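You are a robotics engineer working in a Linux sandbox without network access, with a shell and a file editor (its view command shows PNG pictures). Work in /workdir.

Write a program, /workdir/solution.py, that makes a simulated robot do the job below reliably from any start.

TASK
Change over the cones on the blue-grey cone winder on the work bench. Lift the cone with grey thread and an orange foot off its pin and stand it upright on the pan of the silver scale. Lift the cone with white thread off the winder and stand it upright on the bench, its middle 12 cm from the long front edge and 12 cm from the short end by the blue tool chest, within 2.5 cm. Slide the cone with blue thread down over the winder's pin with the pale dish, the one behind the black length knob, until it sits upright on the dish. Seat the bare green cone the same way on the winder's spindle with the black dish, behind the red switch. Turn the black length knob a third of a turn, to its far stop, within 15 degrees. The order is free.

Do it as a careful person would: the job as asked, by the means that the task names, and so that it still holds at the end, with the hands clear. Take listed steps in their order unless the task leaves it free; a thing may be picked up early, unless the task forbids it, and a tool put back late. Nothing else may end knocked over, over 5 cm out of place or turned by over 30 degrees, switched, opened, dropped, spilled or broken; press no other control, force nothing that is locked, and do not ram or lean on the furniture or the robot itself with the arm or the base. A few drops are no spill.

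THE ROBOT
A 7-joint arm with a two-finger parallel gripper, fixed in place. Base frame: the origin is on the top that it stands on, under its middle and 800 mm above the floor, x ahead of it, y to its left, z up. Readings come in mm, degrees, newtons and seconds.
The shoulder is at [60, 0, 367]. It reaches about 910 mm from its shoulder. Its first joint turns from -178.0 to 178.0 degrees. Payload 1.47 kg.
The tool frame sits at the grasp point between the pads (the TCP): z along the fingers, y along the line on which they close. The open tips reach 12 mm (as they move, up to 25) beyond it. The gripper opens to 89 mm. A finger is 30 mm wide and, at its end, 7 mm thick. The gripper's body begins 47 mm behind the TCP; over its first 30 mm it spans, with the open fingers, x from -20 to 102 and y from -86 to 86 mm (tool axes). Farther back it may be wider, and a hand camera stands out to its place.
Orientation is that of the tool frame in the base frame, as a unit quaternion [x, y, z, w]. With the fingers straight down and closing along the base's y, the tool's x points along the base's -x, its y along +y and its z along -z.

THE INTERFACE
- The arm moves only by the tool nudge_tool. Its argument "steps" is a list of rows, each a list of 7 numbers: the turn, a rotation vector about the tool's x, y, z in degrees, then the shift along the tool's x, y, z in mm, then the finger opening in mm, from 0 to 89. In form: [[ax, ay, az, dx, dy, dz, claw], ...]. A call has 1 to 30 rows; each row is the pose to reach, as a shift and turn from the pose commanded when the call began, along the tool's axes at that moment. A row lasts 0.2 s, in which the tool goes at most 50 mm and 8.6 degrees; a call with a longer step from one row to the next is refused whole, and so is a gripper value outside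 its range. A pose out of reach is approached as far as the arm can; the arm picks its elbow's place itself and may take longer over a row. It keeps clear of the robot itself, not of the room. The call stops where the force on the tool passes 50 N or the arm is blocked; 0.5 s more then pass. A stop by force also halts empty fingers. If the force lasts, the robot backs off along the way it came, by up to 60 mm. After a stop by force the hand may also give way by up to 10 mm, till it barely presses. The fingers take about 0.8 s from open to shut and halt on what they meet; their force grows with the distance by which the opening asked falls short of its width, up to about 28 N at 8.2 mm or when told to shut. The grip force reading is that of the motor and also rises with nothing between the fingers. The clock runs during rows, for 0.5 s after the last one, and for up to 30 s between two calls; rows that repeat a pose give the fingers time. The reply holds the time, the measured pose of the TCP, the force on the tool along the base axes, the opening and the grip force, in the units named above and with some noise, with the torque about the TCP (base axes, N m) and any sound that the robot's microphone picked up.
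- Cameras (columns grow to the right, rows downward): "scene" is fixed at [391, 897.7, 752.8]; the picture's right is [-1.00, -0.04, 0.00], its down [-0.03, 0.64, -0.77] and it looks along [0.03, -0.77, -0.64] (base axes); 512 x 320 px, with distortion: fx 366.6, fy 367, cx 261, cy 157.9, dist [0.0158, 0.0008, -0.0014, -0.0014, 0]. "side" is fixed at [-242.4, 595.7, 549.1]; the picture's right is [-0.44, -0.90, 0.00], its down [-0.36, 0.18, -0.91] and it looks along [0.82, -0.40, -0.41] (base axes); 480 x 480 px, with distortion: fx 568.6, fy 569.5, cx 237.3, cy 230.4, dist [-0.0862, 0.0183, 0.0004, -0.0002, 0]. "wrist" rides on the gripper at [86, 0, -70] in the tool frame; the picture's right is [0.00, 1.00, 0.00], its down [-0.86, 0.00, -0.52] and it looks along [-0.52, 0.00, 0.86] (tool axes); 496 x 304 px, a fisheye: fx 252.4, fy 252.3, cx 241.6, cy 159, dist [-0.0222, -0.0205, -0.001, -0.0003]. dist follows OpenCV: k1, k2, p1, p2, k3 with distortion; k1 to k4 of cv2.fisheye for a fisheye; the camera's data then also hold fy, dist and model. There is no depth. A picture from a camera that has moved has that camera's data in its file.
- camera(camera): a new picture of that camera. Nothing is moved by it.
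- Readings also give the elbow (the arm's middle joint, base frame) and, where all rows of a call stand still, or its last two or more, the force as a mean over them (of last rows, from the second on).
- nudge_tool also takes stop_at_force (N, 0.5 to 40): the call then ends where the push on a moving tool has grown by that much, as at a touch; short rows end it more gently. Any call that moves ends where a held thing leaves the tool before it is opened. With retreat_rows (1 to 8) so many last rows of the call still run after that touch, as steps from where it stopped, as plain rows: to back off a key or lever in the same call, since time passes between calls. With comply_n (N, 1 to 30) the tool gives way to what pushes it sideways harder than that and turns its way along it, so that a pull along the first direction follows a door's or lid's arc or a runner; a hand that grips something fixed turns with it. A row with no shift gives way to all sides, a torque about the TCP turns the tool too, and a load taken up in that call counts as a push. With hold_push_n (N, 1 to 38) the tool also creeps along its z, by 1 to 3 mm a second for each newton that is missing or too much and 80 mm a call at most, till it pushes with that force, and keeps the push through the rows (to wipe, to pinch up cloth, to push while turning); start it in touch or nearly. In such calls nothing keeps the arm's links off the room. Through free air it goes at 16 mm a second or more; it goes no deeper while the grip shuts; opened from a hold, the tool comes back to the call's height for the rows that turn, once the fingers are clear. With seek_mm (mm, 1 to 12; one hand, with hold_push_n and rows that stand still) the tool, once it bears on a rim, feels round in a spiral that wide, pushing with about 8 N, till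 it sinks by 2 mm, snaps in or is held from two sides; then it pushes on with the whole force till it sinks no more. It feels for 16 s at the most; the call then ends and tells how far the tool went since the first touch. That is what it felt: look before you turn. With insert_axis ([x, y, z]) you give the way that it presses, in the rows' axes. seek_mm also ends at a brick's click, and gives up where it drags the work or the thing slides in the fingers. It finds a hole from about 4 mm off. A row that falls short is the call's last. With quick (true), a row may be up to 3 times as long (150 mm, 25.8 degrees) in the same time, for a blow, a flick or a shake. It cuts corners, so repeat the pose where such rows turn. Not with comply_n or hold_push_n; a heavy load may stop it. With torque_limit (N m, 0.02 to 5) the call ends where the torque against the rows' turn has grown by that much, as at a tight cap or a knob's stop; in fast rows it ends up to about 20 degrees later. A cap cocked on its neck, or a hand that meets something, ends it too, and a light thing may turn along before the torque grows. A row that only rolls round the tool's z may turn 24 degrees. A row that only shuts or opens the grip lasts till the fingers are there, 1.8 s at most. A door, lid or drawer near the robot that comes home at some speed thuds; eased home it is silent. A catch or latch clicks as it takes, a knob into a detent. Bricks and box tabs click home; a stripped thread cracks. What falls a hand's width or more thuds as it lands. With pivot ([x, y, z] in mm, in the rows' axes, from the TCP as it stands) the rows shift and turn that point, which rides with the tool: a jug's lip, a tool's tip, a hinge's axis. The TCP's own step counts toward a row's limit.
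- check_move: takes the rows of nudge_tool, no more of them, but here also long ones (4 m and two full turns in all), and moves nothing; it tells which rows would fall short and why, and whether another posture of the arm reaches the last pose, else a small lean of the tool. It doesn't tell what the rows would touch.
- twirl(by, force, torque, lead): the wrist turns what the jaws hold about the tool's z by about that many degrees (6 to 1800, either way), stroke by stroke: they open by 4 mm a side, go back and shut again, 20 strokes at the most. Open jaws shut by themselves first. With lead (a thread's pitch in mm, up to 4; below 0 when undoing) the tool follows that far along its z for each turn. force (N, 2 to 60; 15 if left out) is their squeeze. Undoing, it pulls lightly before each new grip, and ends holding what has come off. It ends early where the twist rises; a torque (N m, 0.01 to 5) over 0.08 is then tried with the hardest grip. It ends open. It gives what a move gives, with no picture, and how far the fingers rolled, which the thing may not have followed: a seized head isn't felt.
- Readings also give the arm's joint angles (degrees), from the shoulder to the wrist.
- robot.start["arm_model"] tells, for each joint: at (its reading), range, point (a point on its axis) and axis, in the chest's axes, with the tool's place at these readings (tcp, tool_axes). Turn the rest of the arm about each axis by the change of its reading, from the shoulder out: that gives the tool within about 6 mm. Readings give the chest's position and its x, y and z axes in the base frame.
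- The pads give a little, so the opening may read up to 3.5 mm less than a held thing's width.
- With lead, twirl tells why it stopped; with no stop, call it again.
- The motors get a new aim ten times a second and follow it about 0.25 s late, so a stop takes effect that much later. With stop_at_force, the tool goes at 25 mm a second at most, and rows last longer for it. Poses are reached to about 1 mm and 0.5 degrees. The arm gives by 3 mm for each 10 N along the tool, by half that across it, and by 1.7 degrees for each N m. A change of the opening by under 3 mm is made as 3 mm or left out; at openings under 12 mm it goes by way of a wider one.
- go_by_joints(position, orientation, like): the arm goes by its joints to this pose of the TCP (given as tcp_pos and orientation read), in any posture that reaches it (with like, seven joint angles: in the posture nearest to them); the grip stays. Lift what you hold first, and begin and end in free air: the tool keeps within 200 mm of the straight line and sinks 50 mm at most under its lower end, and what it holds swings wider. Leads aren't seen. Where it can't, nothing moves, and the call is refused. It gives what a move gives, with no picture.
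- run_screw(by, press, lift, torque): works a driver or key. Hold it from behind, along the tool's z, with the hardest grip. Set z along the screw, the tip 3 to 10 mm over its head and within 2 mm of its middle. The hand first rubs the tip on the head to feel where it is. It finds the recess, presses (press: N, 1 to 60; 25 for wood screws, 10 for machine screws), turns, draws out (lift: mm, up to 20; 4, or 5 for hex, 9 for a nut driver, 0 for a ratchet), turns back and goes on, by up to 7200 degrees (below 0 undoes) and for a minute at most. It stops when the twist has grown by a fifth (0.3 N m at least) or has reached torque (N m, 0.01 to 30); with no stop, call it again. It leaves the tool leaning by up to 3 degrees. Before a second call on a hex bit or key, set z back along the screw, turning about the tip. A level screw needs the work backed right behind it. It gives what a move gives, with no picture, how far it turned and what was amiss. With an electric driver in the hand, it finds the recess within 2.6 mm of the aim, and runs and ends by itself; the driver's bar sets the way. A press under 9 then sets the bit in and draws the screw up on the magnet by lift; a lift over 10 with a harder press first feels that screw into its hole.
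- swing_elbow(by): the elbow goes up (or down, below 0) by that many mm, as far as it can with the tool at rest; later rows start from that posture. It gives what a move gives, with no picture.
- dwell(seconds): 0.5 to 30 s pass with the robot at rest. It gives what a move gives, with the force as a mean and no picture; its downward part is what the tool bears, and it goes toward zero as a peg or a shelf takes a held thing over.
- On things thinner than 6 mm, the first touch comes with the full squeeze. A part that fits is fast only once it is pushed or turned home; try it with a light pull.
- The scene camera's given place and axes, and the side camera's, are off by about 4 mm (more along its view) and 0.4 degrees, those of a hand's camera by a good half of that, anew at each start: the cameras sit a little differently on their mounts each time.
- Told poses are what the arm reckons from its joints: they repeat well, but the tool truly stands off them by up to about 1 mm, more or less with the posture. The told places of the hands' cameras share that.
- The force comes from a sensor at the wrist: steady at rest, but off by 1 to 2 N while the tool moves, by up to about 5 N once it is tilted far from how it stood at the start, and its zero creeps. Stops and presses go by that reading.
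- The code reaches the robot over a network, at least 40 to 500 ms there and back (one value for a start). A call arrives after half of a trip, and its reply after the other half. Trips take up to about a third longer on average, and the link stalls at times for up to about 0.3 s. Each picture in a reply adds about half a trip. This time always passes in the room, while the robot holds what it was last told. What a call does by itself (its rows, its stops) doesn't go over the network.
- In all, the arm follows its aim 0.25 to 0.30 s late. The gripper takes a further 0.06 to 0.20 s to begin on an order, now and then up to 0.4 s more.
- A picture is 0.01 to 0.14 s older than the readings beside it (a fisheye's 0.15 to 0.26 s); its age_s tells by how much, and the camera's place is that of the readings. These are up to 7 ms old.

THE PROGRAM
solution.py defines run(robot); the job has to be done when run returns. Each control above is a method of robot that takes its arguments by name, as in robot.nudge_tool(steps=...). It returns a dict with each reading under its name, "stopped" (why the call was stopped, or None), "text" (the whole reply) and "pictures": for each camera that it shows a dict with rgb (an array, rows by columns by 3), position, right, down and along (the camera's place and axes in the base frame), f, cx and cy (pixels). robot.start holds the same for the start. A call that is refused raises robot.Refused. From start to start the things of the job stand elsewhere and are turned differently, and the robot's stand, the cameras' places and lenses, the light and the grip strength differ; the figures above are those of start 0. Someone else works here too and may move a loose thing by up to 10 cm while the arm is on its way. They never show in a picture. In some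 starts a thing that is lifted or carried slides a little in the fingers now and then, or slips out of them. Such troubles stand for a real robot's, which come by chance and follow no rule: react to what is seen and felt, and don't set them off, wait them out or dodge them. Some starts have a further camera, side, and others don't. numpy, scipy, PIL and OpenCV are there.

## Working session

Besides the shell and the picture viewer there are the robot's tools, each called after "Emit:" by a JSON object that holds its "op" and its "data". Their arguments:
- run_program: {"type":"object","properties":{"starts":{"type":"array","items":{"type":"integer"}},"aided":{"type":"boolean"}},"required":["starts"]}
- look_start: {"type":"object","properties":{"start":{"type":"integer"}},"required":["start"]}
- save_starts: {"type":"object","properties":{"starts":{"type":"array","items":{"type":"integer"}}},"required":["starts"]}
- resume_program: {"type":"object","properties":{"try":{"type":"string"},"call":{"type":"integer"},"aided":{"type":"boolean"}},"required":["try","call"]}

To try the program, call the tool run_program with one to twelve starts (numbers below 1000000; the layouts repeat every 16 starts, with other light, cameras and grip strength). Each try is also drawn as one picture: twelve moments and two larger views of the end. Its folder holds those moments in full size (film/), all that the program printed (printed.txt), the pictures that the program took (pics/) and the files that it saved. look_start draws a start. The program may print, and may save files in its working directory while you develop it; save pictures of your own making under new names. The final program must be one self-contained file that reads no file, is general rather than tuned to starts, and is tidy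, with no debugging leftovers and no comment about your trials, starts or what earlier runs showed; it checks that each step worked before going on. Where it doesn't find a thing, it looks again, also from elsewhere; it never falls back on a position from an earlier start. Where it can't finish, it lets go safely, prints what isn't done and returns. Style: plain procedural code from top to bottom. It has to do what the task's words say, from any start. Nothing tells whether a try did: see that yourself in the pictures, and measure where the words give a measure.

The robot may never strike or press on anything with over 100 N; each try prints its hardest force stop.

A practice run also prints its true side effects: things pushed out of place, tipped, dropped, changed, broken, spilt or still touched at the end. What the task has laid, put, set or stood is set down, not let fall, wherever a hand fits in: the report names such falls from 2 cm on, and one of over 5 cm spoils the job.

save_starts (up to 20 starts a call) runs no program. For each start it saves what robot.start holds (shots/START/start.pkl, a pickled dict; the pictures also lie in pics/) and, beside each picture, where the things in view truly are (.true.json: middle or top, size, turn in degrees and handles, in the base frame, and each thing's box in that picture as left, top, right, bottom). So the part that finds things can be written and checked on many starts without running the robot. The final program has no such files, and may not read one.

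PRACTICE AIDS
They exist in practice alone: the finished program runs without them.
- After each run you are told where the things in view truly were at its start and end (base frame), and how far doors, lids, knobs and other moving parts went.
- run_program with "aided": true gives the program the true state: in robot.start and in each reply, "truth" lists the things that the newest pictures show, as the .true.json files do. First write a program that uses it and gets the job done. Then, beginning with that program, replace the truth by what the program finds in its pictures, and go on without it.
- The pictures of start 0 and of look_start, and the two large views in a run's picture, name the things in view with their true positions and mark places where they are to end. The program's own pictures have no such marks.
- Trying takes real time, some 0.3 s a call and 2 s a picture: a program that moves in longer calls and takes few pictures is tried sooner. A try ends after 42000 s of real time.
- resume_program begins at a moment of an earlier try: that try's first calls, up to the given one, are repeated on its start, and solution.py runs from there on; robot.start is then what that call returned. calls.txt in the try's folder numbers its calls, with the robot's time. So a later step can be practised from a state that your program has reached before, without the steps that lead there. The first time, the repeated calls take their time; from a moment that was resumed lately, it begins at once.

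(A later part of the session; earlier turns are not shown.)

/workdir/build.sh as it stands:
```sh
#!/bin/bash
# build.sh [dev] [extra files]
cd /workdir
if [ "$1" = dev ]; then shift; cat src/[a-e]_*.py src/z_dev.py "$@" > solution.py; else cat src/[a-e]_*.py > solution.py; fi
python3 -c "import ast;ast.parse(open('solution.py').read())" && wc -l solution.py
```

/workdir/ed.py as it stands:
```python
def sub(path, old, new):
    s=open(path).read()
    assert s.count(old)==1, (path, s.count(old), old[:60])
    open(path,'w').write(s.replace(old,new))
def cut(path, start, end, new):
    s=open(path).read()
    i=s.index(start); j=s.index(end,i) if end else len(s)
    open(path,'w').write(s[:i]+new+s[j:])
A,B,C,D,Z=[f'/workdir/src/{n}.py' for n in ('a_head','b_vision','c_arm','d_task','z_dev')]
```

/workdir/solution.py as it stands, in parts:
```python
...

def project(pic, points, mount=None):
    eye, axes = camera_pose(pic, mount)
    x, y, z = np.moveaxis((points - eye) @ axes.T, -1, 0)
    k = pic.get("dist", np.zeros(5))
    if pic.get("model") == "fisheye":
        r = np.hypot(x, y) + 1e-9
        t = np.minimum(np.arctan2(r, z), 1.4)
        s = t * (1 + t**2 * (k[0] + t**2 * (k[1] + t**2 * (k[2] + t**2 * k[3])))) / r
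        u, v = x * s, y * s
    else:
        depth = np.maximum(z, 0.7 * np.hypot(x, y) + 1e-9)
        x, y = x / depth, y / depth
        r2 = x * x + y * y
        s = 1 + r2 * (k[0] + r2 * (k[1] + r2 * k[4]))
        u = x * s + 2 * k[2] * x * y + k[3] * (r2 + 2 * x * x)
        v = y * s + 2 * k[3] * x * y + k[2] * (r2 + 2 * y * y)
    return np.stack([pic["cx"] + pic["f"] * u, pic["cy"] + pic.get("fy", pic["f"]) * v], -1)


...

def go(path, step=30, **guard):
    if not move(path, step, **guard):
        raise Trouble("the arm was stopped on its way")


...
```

```bash
cd /workdir && cp solution.py final_v0.py && python3 - <<'EOF'
exec(open('ed.py').read())
sub(B,'''def project(pic, points, mount=None):
''','''def project(pic, points, mount=None):
    """The column and row at which points of the base frame show in a picture."""
''')
sub(C,'''def go(path, step=30, **guard):
''','''def go(path, step=30, **guard):
    """A move that has to get to its end."""
''')
EOF
./build.sh && awk 'length>120 {print FILENAME": "FNR": "length}' solution.py; diff final_v0.py solution.py; cat src/a_head.py
```

```text
1560 solution.py
164a165
>     """The column and row at which points of the base frame show in a picture."""
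283a285
>     """How well the picture agrees with the winder's pattern at each pose, from -1 to 1."""
636c638
<     """The heading from the shoulder to the wrist at a pose, and how far the hand is rolled from the middle of its range."""
---
>     """The heading from the shoulder to the wrist at a pose, and the hand's roll from the middle of its range."""
880a883
>     """A move that has to get to its end."""
983a987
>     """Note where these pictures show the cones; those that they don't show count as lost."""
1111a1116
>     """Whether the step's cone, or the knob, was last seen as the job wants it."""
1437a1443
>     """Read the knob from above, with the hand turned by this angle; from other heights if need be."""
1535a1542
>     """Survey the bench, work through the open steps, and look again till all are seen to be done."""
"""Change over the cones on the cone winder and set its length knob.

Units are mm and degrees, in the robot's base frame. The winder's frame has its
origin on the bench under the spindle, x to the right as seen from the winder's
front, y to its back and z up. A cone's pose is the middle of the underside of
its foot and the unit vector from there to its top.
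"""
import time
from itertools import product

import cv2
import numpy as np
from scipy.interpolate import interp1d
from scipy.ndimage import gaussian_filter1d, map_coordinates
from scipy.optimize import least_squares, minimize
from scipy.sparse.csgraph import dijkstra
from scipy.spatial.distance import cdist
from scipy.spatial.transform import Rotation, Slerp

UP = np.array([0.0, 0.0, 1.0])

# The winder, in its own frame.
DECK_Z = 75.0
DECK_X, DECK_Y = (-240.0, 70.0), (-180.0, 62.0)
SPINDLE = (0.0, 0.0, 85.0)
PIN = (-170.0, 0.0, 79.0)
PIN_TOP, SPINDLE_TOP = 186.0, 191.0
GUIDE_POST, GUIDE_Z = (-85.0, 51.0), 360.0
TENSION_DISC = (-85.0, 44.0, 203.0)
KNOB, SWITCH = (-185.0, -120.0), (25.0, -120.0)
LABEL_HALF = 37.5
KNOB_TRAVEL = 120.0

# The scale, about its middle.
SCALE_HALF = (83.5, 108.5)
PAN = (0.0, 18.0, 18.0)
TARE_BUTTON = (54.0, -86.0)

# The cones: thread radius and the colours of foot and body.
CONE_HEIGHT, FOOT_RADIUS = 173.5, 47.0
RADIUS = {"grey": 26.0, "white": 21.5, "blue": 30.0, "green": 16.0}
COLOURS = {"grey": ("orange", "plain"), "green": ("green", "green"),
           "blue": ("green", "blue"), "white": ("green", "plain")}

# From the grasp point back to the arm's wrist.
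WRIST_LENGTH = 247.0

# Pictures are older than the readings beside them, so the arm has to be at rest for this many seconds.
SETTLING_TIME = 0.3

# The job.
ORDER = ("grey", "white", "green", "blue", "knob")
EDGE_DISTANCE = 120.0
TOLERANCE = {"grey": 22.0, "green": 18.0, "white": 15.0, "blue": 18.0, "knob": 9.0}
MOST_TRIES = 10

# The part of the bench over which the tool travels, in the winder's frame, and the height up to which
# other things may stand beside and behind it.
WORK_X, WORK_Y, CLUTTER_Z = (-250.0, 220.0), (-460.0, 10.0), 300.0

# Places of the tool from which its camera overlooks the bench: x, y, z and yaw in the winder's frame.
MAIN_VIEWS = [(-30, -400, 380, 150), (130, -380, 400, 90), (170, -300, 380, 120), (-60, -190, 340, 95)]
SPARE_VIEWS = [(-120, -330, 400, 130), (200, -170, 400, 100), (-150, -200, 380, 120), (170, -450, 420, 120)]

# The way off the pin, under its thread guide: how far the foot is drawn toward the hand,
# its height over the dish, and the lean of the cone's top toward the hand.
PIN_WAY = [(0, 80, 0), (9, 116, 10), (24, 126, 10), (90, 128, 10)]
PIN_YAWS = (115, 120, 110, 105)

# Grips on a fallen cone, with the hand's camera on the side of its top or of its foot: the pitch that
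# the hand would have with the cone upright, the height on the cone, and a penalty. In the grips of the
# last row the hand would point upward, so they only serve to lay the cone in a better place.
LYING_GRIPS = [(190, 95, 0), (190, 120, 2), (175, 85, 1), (175, 105, 2), (160, 85, 6), (160, 110, 7), (145, 110, 10),
               (-10, 124, 3), (5, 118, 4), (20, 100, 7), (35, 100, 9), (50, 115, 11),
               (205, 95, 22), (205, 125, 23), (220, 105, 24), (-25, 95, 22), (-25, 125, 23), (-40, 105, 24)]

state = {}


class Trouble(Exception):
    """A step did not work out."""


# ---------------------------------------------------------------- geometry

def unit(v):
    return np.asarray(v, float) / np.linalg.norm(v)


def rotation(vector):
    return cv2.Rodrigues(np.asarray(vector, float))[0]


def rotation_vector(matrix):
    return Rotation.from_matrix(matrix).as_rotvec()


def spin(degrees):
    return rotation(np.radians(degrees) * UP)


def heading(vector):
    return np.degrees(np.arctan2(vector[1], vector[0]))


def angle_between(a, b):
    return np.degrees(np.arccos(np.clip(unit(a) @ unit(b), -1, 1)))


def turn_onto(a, b):
    """The smallest rotation that takes the unit vector a to b."""
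    normal = np.cross(a, b)
    return rotation(normal / (np.linalg.norm(normal) + 1e-12) * np.radians(angle_between(a, b)))


def across(axis):
    """Two unit vectors square to the axis and to each other."""
    first = unit(np.cross(axis, [0.6, 0.5, 0.62]))
    return first, np.cross(axis, first)


def level(vector):
    return unit([vector[0], vector[1], 0.0])


def flat_distance(a, b):
    return float(np.hypot(a[0] - b[0], a[1] - b[1]))


def placed(pose, points):
    """Points of a thing that stands on the bench at pose (x, y, yaw), in the base frame."""
    return np.asarray(points, float) @ spin(pose[2]).T + [pose[0], pose[1], 0.0]


def local(pose, points):
    return (np.asarray(points, float) - [pose[0], pose[1], 0.0]) @ spin(pose[2])


def on_winder(*point):
    return placed(state["winder"], point)


def climb(score, start, steps):
    """The nearest peak of a score, searched with first steps of these sizes: its place and its height."""
    steps = np.asarray(steps, float)
    fit = minimize(lambda x: -score(start + x * steps), np.zeros(len(steps)), method="Nelder-Mead",
                   options={"initial_simplex": np.vstack([np.zeros(len(steps)), np.eye(len(steps))]),
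                            "xatol": 0.06, "fatol": np.inf, "maxfev": 50 * len(steps)})
    return start + fit.x * steps, -fit.fun
```

```bash
cd /workdir && cat src/b_vision.py
```

```text
# ---------------------------------------------------------------- pictures

def camera_pose(pic, mount=None):
    """Place and axes of the camera; the hand's camera is corrected for how it sits on its mount."""
    axes = np.array([pic["right"], pic["down"], pic["along"]], float)
    eye = np.array(pic["position"], float)
    if not pic["on_hand"]:
        return eye, axes
    mount = state["mount"] if mount is None else mount
    return eye + mount[:3] @ axes, rotation(np.radians(mount[3:])) @ axes


def project(pic, points, mount=None):
    """The column and row at which points of the base frame show in a picture."""
    eye, axes = camera_pose(pic, mount)
    x, y, z = np.moveaxis((points - eye) @ axes.T, -1, 0)
    k = pic.get("dist", np.zeros(5))
    if pic.get("model") == "fisheye":
        r = np.hypot(x, y) + 1e-9
        t = np.minimum(np.arctan2(r, z), 1.4)
        s = t * (1 + t**2 * (k[0] + t**2 * (k[1] + t**2 * (k[2] + t**2 * k[3])))) / r
        u, v = x * s, y * s
    else:
        depth = np.maximum(z, 0.7 * np.hypot(x, y) + 1e-9)
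        x, y = x / depth, y / depth
        r2 = x * x + y * y
        s = 1 + r2 * (k[0] + r2 * (k[1] + r2 * k[4]))
        u = x * s + 2 * k[2] * x * y + k[3] * (r2 + 2 * x * x)
        v = y * s + 2 * k[3] * x * y + k[2] * (r2 + 2 * y * y)
    return np.stack([pic["cx"] + pic["f"] * u, pic["cy"] + pic.get("fy", pic["f"]) * v], -1)


def sample(image, uv, outside=0.0):
    return map_coordinates(image, [uv[..., 1], uv[..., 0]], order=1, cval=outside)


def in_view(pic, uv):
    return sample(pic["open"], uv) > 0.9


def colour_evidence(core, strength):
    """+1 inside a coloured patch, -1 outside, passing through 0 on its very edge."""
    core = cv2.morphologyEx(core.astype(np.float32), cv2.MORPH_OPEN, np.ones((2, 2)), anchor=(0, 0))
    weight = cv2.blur(core, (5, 5))
    full = cv2.blur(core * strength, (5, 5)) / np.maximum(weight, 1e-3)
    share = np.where(weight > 0.02, strength / np.maximum(full, 5), 0)
    return np.clip(3 * share - 1.5, -1, 1).astype(np.float32)


def prepare(raw, camera):
    """Add to a picture its white-balanced channels and the evidence for each colour."""
    pic = dict(raw, on_hand=camera == "wrist")
    rgb = np.asarray(raw["rgb"], np.float32)
    low, high = rgb.min(2), rgb.max(2)
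    pale = (high - low < 0.2 * high) & (low > 70) & (high < 250)
    if pale.sum() > 500:
        cast = np.median(rgb[pale] / rgb[pale].mean(1, keepdims=True), 0)
        rgb = rgb / (cast / np.array([1.03, 1.0, 0.97])).astype(np.float32)
    r, g, b = cv2.split(rgb)
    pic["channels"] = (r, g, b)
    pic["grey"] = (r + g + b) / 3
    pic["green"] = colour_evidence((g > 1.45 * r + 6) & (g > 1.05 * b), np.minimum(g - r, 4 * (g - 0.9 * b)))
    pic["orange"] = colour_evidence((g > 1.6 * b + 10) & (r > 1.28 * g) & (r < 2.6 * g), r - b)
    pic["blue"] = colour_evidence((b > 1.3 * g + 4) & (b > 1.35 * r) & (r > 0.6 * g), b - g)
    pic["red"] = colour_evidence((r > 1.9 * g + 15) & (g < 1.5 * b + 12), r - g)
    coloured = np.maximum.reduce([pic["green"], pic["orange"], pic["blue"]])
    pic["plain"] = -np.maximum(coloured, 0)
    hidden = np.zeros(r.shape, np.uint8)
    if pic["on_hand"]:
        v, u = np.indices(r.shape)
        fingers = (v > pic["cy"] + 0.08 * pic["f"]) & (high < 60) & (high - low < 14) & (coloured < 0)
        hidden = cv2.morphologyEx(fingers.astype(np.uint8), cv2.MORPH_OPEN, np.ones((7, 7)))
        hidden = cv2.dilate(hidden, np.ones((3, 3)))
        hidden[np.hypot(u - pic["cx"], v - pic["cy"]) > pic["f"]] = 1
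    pic["open"] = 1 - hidden.astype(np.float32)
    for name in ("green", "orange", "blue", "plain"):
        pic[name] = pic[name] * pic["open"]
    return pic


def plane_grid(centre, half, step, z):
    x, y = np.meshgrid(*[np.arange(c - half, c + half, step) for c in centre[:2]])
    return np.stack([x, y, np.full(x.shape, float(z))], -1)


def blob_places(pic, image, grid, least, count):
    """The places on a level grid where a picture-sized score peaks."""
    seen = cv2.GaussianBlur(sample(image, project(pic, grid)).astype(np.float32), (0, 0), 1.5)
    peaks = (seen >= cv2.dilate(seen, np.ones((9, 9)))) & (seen > least)
    return grid[peaks][np.argsort(-seen[peaks])[:count]]


def square_outline(centre, half, inset, z, step):
    """Points along the four sides of a rectangle, with their outward normals."""
    points, normals = [], []
    for i in (0, 1):
        for sign in (-1, 1):
            for t in np.arange(inset - half[1 - i], half[1 - i] - inset + 0.1, step):
                offset = np.zeros(3)
                offset[i], offset[1 - i] = sign * half[i], t
                points.append(offset + [centre[0], centre[1], z])
                normals.append(sign * np.eye(3)[i])
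    return np.array(points), np.array(normals)


def edge_offsets(pic, image, points, normals, reach, least):
    """How far along each normal the picture steps from light to dark; nan where it does not."""
    steps = np.linspace(-reach, reach, 41)
    uv = project(pic, points[:, None] + steps[:, None] * normals[:, None])
    drop = -gaussian_filter1d(sample(image, uv), 1.5, axis=1, order=1, mode="nearest")
    weight = np.maximum(drop - 0.6 * drop.max(1, keepdims=True), 0)
    weight *= np.abs(np.arange(41) - drop.argmax(1)[:, None]) < 8
    offsets = weight @ steps / (weight.sum(1) + 1e-9)
    good = in_view(pic, uv).all(1) & (np.maximum(drop, 0).sum(1) > least) & (np.abs(offsets) < 0.8 * reach)
    return np.where(good, offsets, np.nan)


# ---------------------------------------------------------------- winder, scale and bench

def winder_pattern():
    """Sample points on the front of the winder's deck and the colours that they have."""
    x, y = [a.ravel() for a in np.meshgrid(np.arange(-232.0, 66, 6), np.arange(-172.0, -66, 6))]
    points = np.stack([x, y, np.full(x.shape, DECK_Z)], -1)
    colours = np.tile([125.0, 150.0, 160.0], (len(x), 1))
    for (cx, cy), colour in ((KNOB, (20, 20, 20)), (SWITCH, (200, 30, 35))):
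        colours[np.maximum(np.abs(x - cx), np.abs(y - cy)) < LABEL_HALF] = 220
        knob = np.hypot(x - cx, y - cy) < 14
        colours[knob] = colour
        points[knob, 2] = 87
    return points, colours


def winder_match(pic, poses):
    """How well the picture agrees with the winder's pattern at each pose, from -1 to 1."""
    points, colours = winder_pattern()
    uv = project(pic, np.array([placed(pose, points) for pose in poses]))
    seen = np.stack([sample(channel, uv) for channel in pic["channels"]], -1)
    mix = np.array([[0.33, 0.33, 0.33], [1.5, -0.75, -0.75]]).T
    seen, colours = seen @ mix, colours @ mix
    shown = in_view(pic, uv)[..., None]
    count = shown.sum(1, keepdims=True) + 1e-6
    seen = (seen - (seen * shown).sum(1, keepdims=True) / count) * shown
    colours = colours - colours.mean(0)
    return (seen * colours).sum((1, 2)) / np.sqrt((seen**2).sum((1, 2)) * (colours**2).sum() + 1e-6)


def spot_winder(pics):
    """The winder's pose from its red switch and the two labels, or None."""
    best, best_pose = 0.55, None
    for pic in pics:
        for red in blob_places(pic, np.maximum(pic["red"], 0), plane_grid((0, 0), 1100, 5, 88), 0.25, 6):
            poses = [(*(red - spin(yaw) @ [*SWITCH, 0])[:2], yaw) for yaw in range(-180, 180, 3)]
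            start = np.array(poses[np.argmax(winder_match(pic, poses))])
            pose, match = climb(lambda pose: winder_match(pic, [pose])[0], start, [5, 5, 2])
            if match > best:
                best, best_pose = match, pose
    return best_pose


def measure_winder(pics):
    """Fit the winder's pose and the hand camera's seat on its mount to the edges of the labels."""
    outlines = [square_outline(centre, (LABEL_HALF, LABEL_HALF), 5, DECK_Z, 3) for centre in (KNOB, SWITCH)]
    points, normals = [np.vstack(part) for part in zip(*outlines)]
    spread = np.array([2.5, 2.5, 2.5, 0.25, 0.25, 0.25])
    for reach in (9.0, 5.0, 4.0):
        pose, found = state["winder"], []
        for pic in pics:
            p, n = placed(pose, points), normals @ spin(pose[2]).T
            offsets = edge_offsets(pic, pic["channels"][0], p, n, reach, 35)
            good = np.isfinite(offsets)
            if good.sum() > 40:
                uv = project(pic, p + np.nan_to_num(offsets)[:, None] * n)
                along = project(pic, p + np.cross(UP, n)) - project(pic, p)
                square = along[:, ::-1] * [1, -1] / np.linalg.norm(along, axis=1, keepdims=True)
                found.append((pic, points[good], normals[good], uv[good], square[good]))
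        if not found:
            return False

        def misses(x):
            shifts = x[10:].reshape(-1, 3)
            pixels = [((project(pic, placed(x[:3], p + x[9] * n) + shift, x[3:9]) - uv) * square).sum(1)
                      for (pic, p, n, uv, square), shift in zip(found, shifts)]
            pixels = np.concatenate(pixels)
            return np.r_[pixels / (1 + (pixels / 0.7)**2)**0.45, x[3:9] / spread, x[9:] / 0.6]

        fit = least_squares(misses, np.r_[pose, state["mount"], np.zeros(1 + 3 * len(found))], max_nfev=15)
        state["winder"], state["mount"] = fit.x[:3], fit.x[3:9]
    return np.mean(np.abs(fit.fun) < 0.4) > 0.6


def read_knob(pic):
    """How far the length knob is turned, clockwise from pointing to the winder's back; or None."""
    ring = np.arange(20) * np.pi / 10
    base = [(13 * np.cos(t), 13 * np.sin(t), z) for t in ring for z in (DECK_Z, 86)]
    wing = [(x, y, z) for x in (-4.5, 4.5) for y in (-11, 19) for z in (86, 101)]
    mark = [(x, y, 101) for x in (-1.2, 1.2) for y in (9, 19)]
    middle, side = project(pic, np.array([on_winder(*KNOB, 88), on_winder(KNOB[0] + 10, KNOB[1], 88)]))
    zoom = 25 / np.linalg.norm(side - middle)
    window = cv2.warpAffine(pic["grey"], np.c_[zoom * np.eye(2), 85 - zoom * middle], (170, 170))
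    angles, scores = np.arange(-30, 330, 2), []
    for angle in angles:
        drawn = np.ones((140, 140), np.float32)
        for part, shade in ((base, 0), (wing, 0), (mark, 1)):
            uv = project(pic, placed(state["winder"], placed((*KNOB, -angle), part)))
            hull = cv2.convexHull(np.round(((uv - middle) * zoom + 70) * 16).astype(np.int32))
            cv2.fillConvexPoly(drawn, hull, shade, shift=4)
        scores.append(cv2.matchTemplate(window, cv2.GaussianBlur(drawn, (0, 0), 1.5), cv2.TM_CCOEFF_NORMED).max())
    return float(angles[np.argmax(scores)]) if max(scores) > 0.7 else None


def scale_match(pic, poses):
    """How much of the scale's outline shows as an edge at each pose."""
    points, normals = square_outline((0, 0), SCALE_HALF, 18, PAN[2], 9)
    offsets = np.array([-3.0, 0.0, 3.0])[:, None, None] * normals + points
    uv = project(pic, np.array([placed(pose, offsets) for pose in poses]))
    inner, middle, outer = np.moveaxis(sample(pic["grey"], uv), 1, 0)
    contrast = np.maximum(np.abs(inner - outer), np.maximum(inner, outer) - middle)
    return (np.tanh(contrast / 25) * in_view(pic, uv).all(1)).mean(1)


def scale_fits(pic):
    """Poses, with their match, at which a picture shows the scale's dark tare button, outline and display."""
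    spots = cv2.morphologyEx(pic["grey"], cv2.MORPH_BLACKHAT, np.ones((17, 17))) * pic["open"]
    grid = plane_grid(pic["position"], 600, 3, PAN[2])
    display = np.array([(x, y, PAN[2]) for x in range(-24, 25, 4) for y in range(-92, -75, 4)], float)
    pan = np.array([(x, y, PAN[2]) for x in range(-70, 71, 14) for y in (-65, -55, -45, 60, 70, 80)], float)
    fits = []
    for spot in blob_places(pic, spots, grid, 35, 60):
        poses = [(*(spot - spin(yaw) @ [*TARE_BUTTON, 0])[:2], yaw) for yaw in range(-180, 180, 2)]
        scores = scale_match(pic, poses)
        if scores.max() > 0.55:
            pose, match = climb(lambda pose: scale_match(pic, [pose])[0], np.array(poses[scores.argmax()]), [2, 2, 1])
            digits, metal = [sample(spots, project(pic, placed(pose, part))) for part in (display, pan)]
            if np.percentile(digits, 90) > 25 and np.median(metal) < 6 and np.percentile(metal, 85) < 32:
                fits.append((pose, match))
    return fits


def find_scale(pics):
    """The scale's pose as the best of these pictures shows it; or None."""
    fits = [(pose, match) for pic in pics for pose, match in scale_fits(pic)
            if match > 0.7 and support_height([*pose[:2], 0]) < DECK_Z]
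    return max(fits, key=lambda fit: fit[1])[0] if fits else None


def find_bench_edge(pic, outward, span):
    """The bench's edge that faces the given way from the winder, as (normal, distance), or None."""
    distances = np.arange(200.0, 900.0, 2.0)
    best = (0.0, None, None)
    for yaw in np.arange(-12, 12.1, 1.0):
        normal = spin(state["winder"][2] + yaw) @ outward
        line = on_winder(0, 0, 0) + np.linspace(*span, 40)[:, None] * np.cross(UP, normal)
        uv = project(pic, line + distances[:, None, None] * normal)
        grey = np.where(in_view(pic, uv), sample(pic["grey"], uv), np.nan)
        step = np.nan_to_num((grey[:-4] - grey[4:]) / (grey[:-4] + 1))
        bench = np.nan_to_num(grey[:-4]) > 0.55 * np.percentile(pic["grey"], 90)
        support = (np.clip(step, 0, 0.5) * bench).mean(1)
        strong = np.flatnonzero(support > 0.25)
        if len(strong):
            i = strong[0] + np.argmax(support[strong[0]:strong[0] + 6])
            if support[i] > best[0]:
                best = (support[i], line + distances[i + 2] * normal, normal)
    _, points, normal = best
    if points is None:
        return None
    offsets = edge_offsets(pic, pic["grey"], points, np.tile(normal, (len(points), 1)), 10.0, 40)
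    good = np.isfinite(offsets)
    if good.sum() < 15:
        return None
    edge = (points + offsets[:, None] * normal)[good, :2].astype(np.float32)
    dx, dy, x, y = cv2.fitLine(edge, cv2.DIST_L1, 0, 0.01, 0.01).ravel()
    fitted = np.array([-dy, dx, 0.0]) * np.sign(np.array([-dy, dx, 0.0]) @ normal)
    return fitted, fitted @ [x, y, 0.0]


# ---------------------------------------------------------------- cones

BORE, PLASTIC, BODY = 0, 1, 2


def cone_pieces(kind):
    """The cone as convex pieces: the rings (height, radius) of each and the part that it belongs to."""
    r = RADIUS[kind]
    heights = (26.5, 55, 84, 113, 143)
    if kind == "green":
        rings = [(h, 18.7 - 0.033 * h) for h in (*heights, 153, 164)]
    else:
        rings = [(h, r + 0.7 - 0.009 * h) for h in heights] + [(153, 0.87 * r), (164, 14.3)]
    foot, tip = [(1, 46.0), (24, 31.3), (28, 19.0)], [(164, 13.3), (CONE_HEIGHT, 13.0)]
    return [(foot, PLASTIC), *[(rings[i:i + 2], BODY) for i in range(4)], (rings[4:], BODY), (tip, PLASTIC)]


def cone_outlines(pic, kind, foot, axis):
    """The pieces' points in the picture with their parts, the farthest piece first."""
    angles = np.arange(28)[:, None] * np.pi / 14
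    first, second = across(axis)
    circle = np.cos(angles) * first + np.sin(angles) * second
    eye_height = (camera_pose(pic)[0] - foot) @ axis
    pieces = sorted(cone_pieces(kind), key=lambda piece: min(eye_height - piece[0][0][0],
                                                             piece[0][-1][0] - eye_height))
    if eye_height > CONE_HEIGHT:
        pieces.append(([(CONE_HEIGHT, 11.5)], BORE))
    rings = np.array([ring for piece, _ in pieces for ring in piece])
    uv = project(pic, foot + rings[:, :1, None] * axis + rings[:, 1:, None] * circle)
    groups = np.split(uv, np.cumsum([len(piece) for piece, _ in pieces])[:-1])
    return [(group.reshape(-1, 2), part) for group, (_, part) in zip(groups, pieces)]


def cone_window(pic, kind, foot, axis):
    """The part of the picture round a cone, resampled to a handy size."""
    uv = np.vstack([points for points, _ in cone_outlines(pic, kind, foot, axis)])
    margin = 8 + 0.15 * np.ptp(uv, axis=0).max()
    low = np.maximum(uv.min(0) - margin, -30)
    high = np.minimum(uv.max(0) + margin, np.array(pic["grey"].shape[::-1]) + 30)
    if (high - low).min() < 10:
        return None
    zoom = min(3.0, 330 / np.sqrt(np.prod(high - low)))
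    warp = np.c_[zoom * np.eye(2), -zoom * low]
    size = tuple(int(n) for n in (high - low) * zoom)
    return pic, low, zoom, [cv2.warpAffine(pic[name], warp, size) for name in (*COLOURS[kind], "open")]


def cone_evidence(windows, kind, foot, axis):
    """For the plastic and the body of a drawn cone: the colour evidence under it and its area in view, in pixels."""
    sums = np.zeros(4)
    for pic, low, zoom, (plastic, body, shown) in windows:
        drawn = np.zeros(shown.shape, np.uint8)
        for uv, part in cone_outlines(pic, kind, foot, axis):
            hull = cv2.convexHull(np.round((uv - low) * zoom * 16).astype(np.int32))
            cv2.fillConvexPoly(drawn, hull, part, shift=4)
        first, second = drawn == PLASTIC, drawn == BODY
        sums += np.array([plastic[first].sum(), body[second].sum(), shown[first].sum(), shown[second].sum()]) / zoom**2
    return sums[:2], sums[2:]


def fit_cone(pics, kind, foot, axis, shifts, turns=()):
    """Shift and turn a cone, along and about the given directions, till it covers its colours.

    Returns its foot, its axis and how well it matches, from -1 to 1.
    """
    moves = np.array([np.r_[3 * s, 0, 0, 0] for s in shifts] + [np.r_[0, 0, 0, 0.03 * t] for t in turns])

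    def moved(x):
        step = x @ moves
        return foot + step[:3], rotation(step[3:]) @ axis

    for size in (2.0, 0.6):
        windows = [w for w in (cone_window(pic, kind, foot, axis) for pic in pics) if w]
        x, _ = climb(lambda x: cone_evidence(windows, kind, *moved(x))[0].sum(),
                     np.zeros(len(moves)), np.full(len(moves), size))
        foot, axis = moved(x)
    evidence, area = cone_evidence(windows, kind, foot, axis)
    plastic, body = evidence / (area + 20)
    if COLOURS[kind][1] == "plain":
        return foot, axis, min(evidence.sum() / (area[0] + 40), 1.2 + 3 * body)
    return foot, axis, min(evidence.sum() / (area.sum() + 40), plastic + 0.2, body + 0.2)


def support_height(points):
    """The height of what a cone stands on at these places: bench, scale, deck or dish."""
    points = np.asarray(points, float)
    x, y, _ = np.moveaxis(local(state["winder"], points), -1, 0)
    z = np.where((DECK_X[0] < x) & (x < DECK_X[1]) & (DECK_Y[0] < y) & (y < DECK_Y[1]), DECK_Z, 0.0)
    for seat in (PIN, SPINDLE):
        z = np.where(np.hypot(x - seat[0], y - seat[1]) < 55, seat[2], z)
    if state["scale"] is not None:
        z = np.where((np.abs(local(state["scale"], points)[..., :2]) < SCALE_HALF).all(-1), PAN[2], z)
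    return z


def is_lying(axis):
    return axis[2] < 0.8


def cone_guesses(pics, kind, centre, reach):
    """The likeliest few poses, standing or lying, from the colours at a few points of each."""
    foot_colour, body_colour = COLOURS[kind]
    r = RADIUS[kind]
    probes = [(8, 37, 1.0), (8, -37, 1.0), (14, 0, 0.5), (8, 58, -0.5), (8, -58, -0.5), (-22, 0, -0.2), (169, 0, 0.7)]
    body = [(60, 0), (90, 0.6 * r), (90, -0.6 * r), (120, 0), (145, 0)]
    heights, sides = np.array([p[:2] for p in probes] + body).T
    weights = np.array([p[2] for p in probes])
    slope = np.arctan((FOOT_RADIUS - r) / 145)
    ways = np.radians(np.arange(0, 360, 10))
    lying = np.c_[np.cos(ways) * np.cos(slope), np.sin(ways) * np.cos(slope), np.full(len(ways), -np.sin(slope))]
    places = plane_grid(centre, reach, 10, 0).reshape(-1, 3)
    places[:, 2] = support_height(places)
    guesses = []
    for axes, lift in ((UP[None], 0.0), (lying, 46.0)):
        feet = places + lift * UP
        feet = feet[np.any([sample(cv2.dilate(pic[foot_colour], np.ones((15, 15))), project(pic, feet)) > 0.5
                            for pic in pics], axis=0)]
        feet, axes = np.repeat(feet, len(axes), 0), np.tile(axes, (len(feet), 1))
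        scores = np.zeros(len(feet))
        for pic in pics:
            side = np.cross(axes, feet - camera_pose(pic)[0])
            side /= np.linalg.norm(side, axis=1, keepdims=True) + 1e-9
            uv = project(pic, feet[:, None] + heights[:, None] * axes[:, None] + sides[:, None] * side[:, None])
            scores += sample(pic[foot_colour], uv[:, :len(probes)]) @ weights
            scores += 0.6 * sample(pic[body_colour], uv[:, len(probes):]).sum(1)
        for _ in range(5):
            if len(scores) and scores.max() > 1.0:
                i = np.argmax(scores)
                guesses.append((feet[i], axes[i]))
                scores[(np.linalg.norm(feet - feet[i], axis=1) < 35) & (axes @ axes[i] > 0.8)] = 0
    return guesses


def rest_cone(pics, kind, foot, axis):
    """Fit a cone that stands or lies on a level top near the given pose."""
    if is_lying(axis):
        return fit_cone(pics, kind, foot, axis, np.eye(3)[:2], [UP])
    for _ in range(2):
        height = support_height(foot)
        foot, axis, match = fit_cone(pics, kind, np.r_[foot[:2], height], UP, np.eye(3)[:2])
        if support_height(foot) == height:
            break
    return foot, axis, match


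def shows_cone(pic, foot, axis):
    """Whether the picture takes in the cone's foot and most of its length."""
    seen = in_view(pic, project(pic, foot + np.linspace(10, 160, 6)[:, None] * axis))
    return seen[0] and seen.sum() >= 4


def without_cones(pic, kinds):
    """The picture with these cones blanked out."""
    keep = np.ones(pic["open"].shape, np.uint8)
    for kind in kinds:
        foot, axis = state["cones"][kind]
        if angle_between(foot + 85 * axis - pic["position"], pic["along"]) < 70:
            for uv, _ in cone_outlines(pic, kind, foot, axis):
                cv2.fillConvexPoly(keep, cv2.convexHull(np.round(uv).astype(np.int32)), 0)
    keep = cv2.erode(keep, np.ones((3, 3)))
    return dict(pic, **{name: pic[name] * keep for name in ("green", "orange", "blue", "plain", "open")})


def lowest_point(kind, foot, axis):
    return min(foot[2] - FOOT_RADIUS * np.hypot(*axis[:2]), (foot + 145 * axis)[2] - RADIUS[kind])


def find_cone(pics, kind, centre, reach):
    """The cone's pose as these pictures show it, within reach of the centre; or None."""
    masked = [without_cones(pic, set(state["cones"]) - state["unsure"] - {kind}) for pic in pics]

    def ranked(fits):
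        fits = [fit for fit in fits if fit[2] > 0.3 and any(shows_cone(pic, *fit[:2]) for pic in pics)]
        return sorted(fits, key=lambda fit: -fit[2])

    fits = ranked([rest_cone(masked, kind, *state["cones"][kind])] if kind in state["cones"] else [])
    unmoved = bool(fits) and fits[0][2] > 0.72
    if not unmoved or is_lying(fits[0][1]):
        guesses = [guess for guess in cone_guesses(masked, kind, centre, reach) if not (unmoved and is_lying(guess[1]))]
        fits = ranked(fits + [rest_cone(masked, kind, *guess) for guess in guesses])
    for foot, axis, match in fits[:1 if fits and fits[0][2] > 0.72 else 3]:
        foot, axis, match = fit_cone(masked, kind, foot, axis, np.eye(3), across(axis))
        if min(support_height(foot), DECK_Z) - 6 < lowest_point(kind, foot, axis) < SPINDLE_TOP:
            fits = ranked(fits + [(foot, axis, match - 0.04)])
    return fits[0][:2] if fits and fits[0][2] > 0.58 else None
```

```bash
cd /workdir && cat src/c_arm.py
```

```text
# ---------------------------------------------------------------- the arm and the room round it

def tool_axes(yaw, pitch):
    """The tool's axes, as columns, when it points along this heading and this far below level."""
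    along = spin(yaw) @ [np.cos(np.radians(pitch)), 0, -np.sin(np.radians(pitch))]
    side = spin(yaw)[:, 1]
    return np.column_stack([np.cross(side, along), side, along])


def tool_yaw(R):
    return heading(np.cross(R[:, 1], UP))


def from_shoulder(point):
    return np.asarray(point) - state["shoulder"]


def overhead(place, yaw):
    """The tool's axes when it points down at a place with this heading, leaning outward if it is a long reach."""
    stretch = max(0, flat_distance(place, state["shoulder"]) - 710)
    return rotation(np.cross(level(from_shoulder(place)), UP) * stretch / WRIST_LENGTH) @ tool_axes(yaw, 90)


def wrist_angles(p, R):
    """The heading from the shoulder to the wrist at a pose, and the hand's roll from the middle of its range."""
    azimuth = heading(from_shoulder(p - WRIST_LENGTH * R[:, 2]))
    return azimuth, (azimuth - tool_yaw(R)) % 360 - 180


def arm_pose(joints):
    """The tool's place and axes at these joint angles, then each joint's place and axis."""
    model = state["arm"]
    turn, shift, points, axes = np.eye(3), state["chest"], [], []
    for angle, zero, point, axis in zip(joints, model["at"], np.array(model["point"]), np.array(model["axis"])):
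        points.append(turn @ point + shift)
        axes.append(turn @ axis)
        step = rotation(axis * np.radians(angle - zero))
        turn, shift = turn @ step, shift + turn @ (point - step @ point)
    return turn @ model["tcp"] + shift, turn @ np.array(model["tool_axes"]).T, np.array(points), np.array(axes)


def solve_arm(p, R, joints, rounds, settling=0):
    """Joint angles near the given ones that bring the tool to a pose, and by how much they miss it.

    In the first, settling rounds the elbow is drawn upward and the joints away from their limits.
    """
    low, high = np.array(state["arm"]["range"]).T
    joints = np.array(joints, float)
    for count in range(rounds):
        place, axes, points, hinges = arm_pose(joints)
        miss = np.r_[p - place, 300 * rotation_vector(R @ axes.T)]
        jacobian = np.vstack([np.cross(hinges, place - points).T, 300 * hinges.T])
        inverse = jacobian.T @ np.linalg.inv(jacobian @ jacobian.T + (4 + 0.05 * miss @ miss) * np.eye(6))
        pull = 0.5 * (np.maximum(low + 20 - joints, 0) - np.maximum(joints - high + 20, 0))
        pull[2] -= 0.3 * joints[2]
        step = np.degrees(inverse @ miss) + (count < settling) * (pull - inverse @ jacobian @ pull)
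        joints = np.clip(joints + step * min(1, 23 / (np.abs(step).max() + 1e-9)), low + 2, high - 2)
    return joints, np.linalg.norm(miss)


def usual_posture(p, R):
    """Joint angles for a pose with the elbow up; None if they would be cramped or at full stretch."""
    azimuth, roll = wrist_angles(p, R)
    joints, miss = solve_arm(p, R, [azimuth, 0, 0, 90, 0, 70, np.clip(roll, -165, 165)], 40, 24)
    return joints if miss < 1 and joints[3] > 35 and joints[5] > 15 and abs(joints[6]) < 167 else None


def rod(a, b, radius, step=6):
    """A row of balls (x, y, z, radius) from a to b."""
    count = int(np.linalg.norm(b - a) / step) + 2
    return np.c_[np.linspace(a, b, count), np.full(count, radius)]


def cone_balls(kind, foot, axis):
    angles = np.arange(14)[:, None] * np.pi / 7
    first, second = across(axis)
    rim = foot + 9 * axis + 37 * (np.cos(angles) * first + np.sin(angles) * second)
    r = RADIUS[kind]
    return np.vstack([np.c_[rim, np.full(14, 10.0)], rod(foot + 32 * axis, foot + (162 - r) * axis, r, 12),
                      [[*(foot + 158 * axis), 14]]])


def slab(pose, xs, ys, top):
    """A layer of balls under a level top."""
    x, y = np.meshgrid(*[np.linspace(a + 10, b - 10, int((b - a) / 20)) for a, b in (xs, ys)])
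    return np.c_[placed(pose, np.c_[x.ravel(), y.ravel(), np.full(x.size, top - 11)]), np.full(x.size, 12.0)]


def obstacles(but=None):
    """The winder, the scale and the cones as balls."""
    guide = on_winder(*GUIDE_POST, GUIDE_Z)
    balls = [slab(state["winder"], DECK_X, DECK_Y, top) for top in (DECK_Z, DECK_Z / 2)]
    balls += [rod(on_winder(*GUIDE_POST, DECK_Z), guide, 3), rod(guide, on_winder(*PIN[:2], GUIDE_Z), 3),
              rod(on_winder(*PIN), on_winder(*PIN[:2], PIN_TOP - 3), 3),
              rod(on_winder(*SPINDLE), on_winder(*SPINDLE[:2], SPINDLE_TOP - 10), 10),
              [[*on_winder(*TENSION_DISC), 12], [*on_winder(*KNOB, 86), 22], [*on_winder(*SWITCH, 86), 22]]]
    if state["scale"] is not None:
        balls.append(slab(state["scale"], *[(-half, half) for half in SCALE_HALF], PAN[2]))
    return np.vstack(balls + [cone_balls(kind, *pose) for kind, pose in state["cones"].items() if kind != but])


def ball_gap(these, those):
    return (cdist(these[:, :3], those[:, :3]) - these[:, 3:] - those[:, 3]).min()


def hand_boxes(opening):
    """The gripper, its camera and its fingers as boxes in the tool's frame: centres and half sizes."""
    inner = opening / 2
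    tip = np.sqrt(55**2 - (inner - 9)**2) - 30
    boxes = [(-21, 21, -52, 52, -75, -47), (-28, 28, -54, 54, -115, -75), (-38, 38, -56, 56, -185, -115),
             (-44, 44, -44, 44, -290, -185), (-58, -30, -18, 18, -123, -84), (70, 105, -14, 14, -101, -66),
             (30, 75, -6, 6, -133, -90)]
    for half, thick, root, end in ((15, 7, 40, 0), (8, 12, 46, 6), (9, 27, 66, 44), (9, 42, 105, 62)):
        boxes += [(-half, half, inner, inner + thick, tip - root, tip - end),
                  (-half, half, -inner - thick, -inner, tip - root, tip - end)]
    boxes = np.array(boxes, float)
    return (boxes[:, ::2] + boxes[:, 1::2]) / 2, (boxes[:, 1::2] - boxes[:, ::2]) / 2


def hand_gap(p, R, opening, balls):
    """The least distance from the hand at this pose to the balls and to the bench."""
    centres, halves = hand_boxes(opening)
    bench = (p[2] + centres @ R[2] - halves @ np.abs(R[2])).min()
    points = (balls[:, :3] - p) @ R
    near = (np.abs(points - [25, 0, -130]) < [150, 160, 230]).all(1)
    beyond = np.abs(points[near, None] - centres) - halves
    gaps = np.linalg.norm(np.maximum(beyond, 0), axis=2) + np.minimum(beyond.max(2), 0) - balls[near, 3:]
    return min(bench, gaps.min(initial=50))


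def arm_gap(joints, balls):
    points = arm_pose(joints)[2]
    links = np.vstack([rod(points[3], points[5], 50, 30), rod(points[5], points[6], 52, 30)])
    return min(ball_gap(links, balls), (links[:, 2] - links[:, 3]).min())


def held_pose(p, R):
    """The foot and axis of the held cone when the tool is at this pose."""
    pitch = np.radians(state["held"]["pitch"])
    return p + R @ state["held"]["foot"], -R @ [np.cos(pitch), 0, np.sin(pitch)]


def poses_along(path, step, turn):
    """Evenly spaced poses from the present one along a path, at most so many mm and degrees apart."""
    places = np.array([state["p"]] + [p for p, _ in path])
    turns = Rotation.from_matrix([state["R"]] + [R for _, R in path])
    lengths = np.maximum(np.linalg.norm(np.diff(places, axis=0), axis=1) / step,
                         np.degrees((turns[:-1].inv() * turns[1:]).magnitude()) / turn)
    marks = np.r_[0, np.cumsum(lengths + 1e-6)]
    stops = np.linspace(0, marks[-1], int(marks[-1]) + 2)[1:]
    return list(zip(interp1d(marks, places, axis=0)(stops), Slerp(marks, turns)(stops).as_matrix()))


def pose_gap(p, R, balls):
    """How near the hand and what it holds come to anything at this pose."""
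    if not state["held"]:
        return hand_gap(p, R, max(state["width"], state["claw"]), balls)
    load = cone_balls(state["held"]["kind"], *held_pose(p, R))
    return min(hand_gap(p, R, state["width"], balls), ball_gap(load, balls), (load[:, 2] - load[:, 3]).min())


def keeps_clear(path, balls, margin):
    """Whether a path keeps this margin from everything, save where it leaves or nears a tighter place."""
    gaps = np.array([pose_gap(p, R, balls) for p, R in [(state["p"], state["R"])] + poses_along(path, 12, 6)])
    ramp = 1.5 * np.arange(len(gaps)) - 3
    return np.all(gaps >= np.minimum(margin, np.minimum(gaps[0] + ramp, gaps[-1] + ramp[::-1])))


def arm_follows(path, balls):
    """Whether the arm can follow a path from its present posture, with its links clear."""
    joints = state["joints"]
    for p, R in poses_along(path, 20, 5):
        joints, miss = solve_arm(p, R, joints, 5)
        if miss > 5 or abs(joints[6]) > 172 or abs(joints[2]) > 80 or joints[5] < -20 or arm_gap(joints, balls) < 0:
            return False
    return True


def route_cost(p, R, balls):
    """What a millimetre of way costs here: more near things, off the bench, at a stretch or with a load held high."""
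    x, y, _ = local(state["winder"], p)
    reach = np.linalg.norm(from_shoulder(p - WRIST_LENGTH * R[:, 2]))
    astray = max(0, WORK_X[0] - x, x - WORK_X[1], WORK_Y[0] - y, y - WORK_Y[1], 290 - reach, reach - 690)
    cost = 1 + (astray / 15)**2 + (max(35 - pose_gap(p, R, balls), 0) / 5)**2
    if state["held"]:
        foot = held_pose(p, R)[0]
        cost += max(foot[2] - support_height(foot), 0) / 70
    return cost


def turning(p, R):
    """The turn about the upright, in degrees, and the tilt that lead to a pose without passing the wrist's end stop."""
    azimuth, roll = wrist_angles(p, R)
    old_azimuth, old_roll = wrist_angles(state["p"], state["R"])
    old_roll += 360 * round((state["joints"][6] - old_roll) / 360)
    yaw = azimuth - old_azimuth - roll + old_roll
    return yaw, rotation_vector(state["R"].T @ spin(-yaw) @ R)


def turned(yaw, tilt, share):
    return spin(share * yaw) @ state["R"] @ rotation(share * tilt)


def cheapest_route(p, yaw, tilt, balls):
    """The cheapest path through a lattice of poses round the straight way, smoothed."""
    p0, angle = state["p"], np.hypot(yaw, np.degrees(np.linalg.norm(tilt)))
    count = 2 + int(max(flat_distance(p0, p) / 50, angle / 23))
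    nodes = list(product(range(count + 1), range(-4, 5), range(-6, 8)))
    strides = np.array([np.r_[p - p0, 1] / count, np.r_[35 * spin(heading(p - p0))[:, 1], 0], np.r_[30 * UP, 0]])
    points = np.r_[p0, 0] + nodes @ strides
    costs = np.array([route_cost(point[:3], turned(yaw, tilt, point[3]), balls) if 0 < point[2] < 540 else 1e4
                      for point in points])
    scaled = points * [1, 1, 1, 1 + 3.5 * angle]
    weights = (cdist(nodes, nodes, "chebyshev") == 1) * cdist(scaled, scaled) * (costs + costs[:, None])
    _, onward = dijkstra(weights, indices=nodes.index((count, 0, 0)), return_predecessors=True)
    chain = [nodes.index((0, 0, 0))]
    while onward[chain[-1]] >= 0:
        chain.append(onward[chain[-1]])
    points = points[chain]
    points[1:-1] = (points[:-2] + 2 * points[1:-1] + points[2:]) / 4
    return [(point[:3], turned(yaw, tilt, point[3])) for point in points[1:]]


def plan_route(p, R):
    """A path to a pose that keeps clear of everything; or None."""
    balls, (yaw, tilt) = obstacles(), turning(p, R)
    path = [(state["p"] + share * (p - state["p"]), turned(yaw, tilt, share)) for share in (0.25, 0.5, 0.75, 1)]
    if (state["held"] and flat_distance(p, state["p"]) > 120) or not keeps_clear(path, balls, 32):
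        path = cheapest_route(p, yaw, tilt, balls)
    return path if keeps_clear(path, balls, 5) and arm_follows(path, balls) else None


# ---------------------------------------------------------------- orders to the robot

def note(reply):
    state["p"] = np.array(reply["tcp_pos"], float)
    state["R"] = Rotation.from_quat(reply["orientation"]).as_matrix()
    state["joints"], state["width"] = reply["joint angles"], reply["gripper_width"]


def command(control, **arguments):
    """Give an order that moves the arm. Returns why it stopped, or None."""
    try:
        reply = control(**arguments)
    except state["robot"].Refused as refusal:
        raise Trouble(f"the robot refused a move ({refusal})")
    note(reply)
    if state["held"] and (state["width"] < 15 or "left the tool" in (reply["stopped"] or "")):
        kind, foot = state["held"]["kind"], held_pose(state["p"], state["R"])[0]
        state["cones"][kind] = np.r_[foot[:2], support_height(foot)], UP
        state["held"] = None
        state["unsure"].add(kind)
        raise Trouble(f"the {kind} cone slipped out of the fingers")
    return reply["stopped"]


def move(path, step=30, turn=6, **guard):
    """Take the tool through these poses. Returns whether it got to the last without being stopped."""
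    poses = poses_along(path, step, turn)
    for first in range(0, len(poses), 30):
        p0, R0, stretch = state["p"], state["R"], poses[first:first + 30]
        rows = [[*np.degrees(rotation_vector(R0.T @ R)), *((p - p0) @ R0), state["claw"]] for p, R in stretch]
        stopped = command(state["robot"].nudge_tool, steps=np.round(rows, 3).tolist(), **guard)
        if stopped or np.linalg.norm(state["p"] - stretch[-1][0]) > 30:
            return False
    return True


def go(path, step=30, **guard):
    """A move that has to get to its end."""
    if not move(path, step, **guard):
        raise Trouble("the arm was stopped on its way")


def set_fingers(opening):
    state["claw"] = float(opening)
    move([(state["p"], state["R"])])


def aloft(p):
    """A place high over everything, within easy reach, near p."""
    radius = np.hypot(p[0], p[1])
    return np.r_[p[:2] * np.clip(radius, 330, 540) / radius, 450.0]


def swing_over(p, R):
    """Rise, then go by the joints till the tool hangs straight down high over a pose."""
    move([(np.r_[state["p"][:2], max(state["p"][2], CLUTTER_Z + 20)], state["R"])])
    move([(aloft(state["p"]), tool_axes(tool_yaw(state["R"]), 90))])
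    roll = np.clip(wrist_angles(p, R)[1], -155, 155)
    p, R = aloft(p), tool_axes(heading(from_shoulder(aloft(p))) - roll - 180, 90)
    joints = usual_posture(p, R)
    if joints is None or state["p"][2] < CLUTTER_Z + 10:
        raise Trouble("the arm could not swing over")
    if command(state["robot"].go_by_joints, position=p.tolist(), like=joints.tolist(),
               orientation=Rotation.from_matrix(R).as_quat().tolist()):
        raise Trouble("the arm was stopped on its way")


def in_clutter(p):
    """How far a place lies in among the unknown things beside and behind the work area; 0 if it is clear of them."""
    x, y, z = local(state["winder"], p)
    return max(0, min(CLUTTER_Z - z, max(WORK_X[0] - x, x - WORK_X[1], y - WORK_Y[1]) - 55))


def travel(p, R):
    """Bring the tool through free air to a pose, with the elbow raised first if it has wandered to one side.

    It goes over the top where the direct way is closed, has ended in a stop or leads through clutter.
    In clutter it feels its way, and gives up a place on the way to which it has been stopped twice.
    """
    stops = sum(np.linalg.norm(p - aim) < 20 for aim in state["not_reached"])
    cluttered = in_clutter(p) or in_clutter(state["p"])
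    if pose_gap(p, R, obstacles()) < -3 or (stops > 1 and in_clutter(p)):
        raise Trouble("there is no room for the hand")
    if abs(state["joints"][2]) > 28 and np.linalg.norm(p - state["p"]) > 25 and not in_clutter(state["p"]):
        command(state["robot"].swing_elbow, by=150)
    path = None if stops or (cluttered and flat_distance(p, state["p"]) > 150) else plan_route(p, R)
    if path is None:
        swing_over(p, R)
        path = plan_route(p, R)
    if path is None:
        raise Trouble("there is no clear way for the hand")
    guard = {"stop_at_force": 12} if in_clutter(p) or in_clutter(state["p"]) else {}
    if not move(path, step=38, **guard):
        state["not_reached"].append(p)
        raise Trouble("the arm was stopped on its way")
    state["not_reached"] = [aim for aim in state["not_reached"] if np.linalg.norm(p - aim) > 20]


def look(camera="wrist"):
    """A picture, taken once the arm has settled."""
    time.sleep(SETTLING_TIME)
    return prepare(state["robot"].camera(camera=camera)["pictures"][camera], camera)
```

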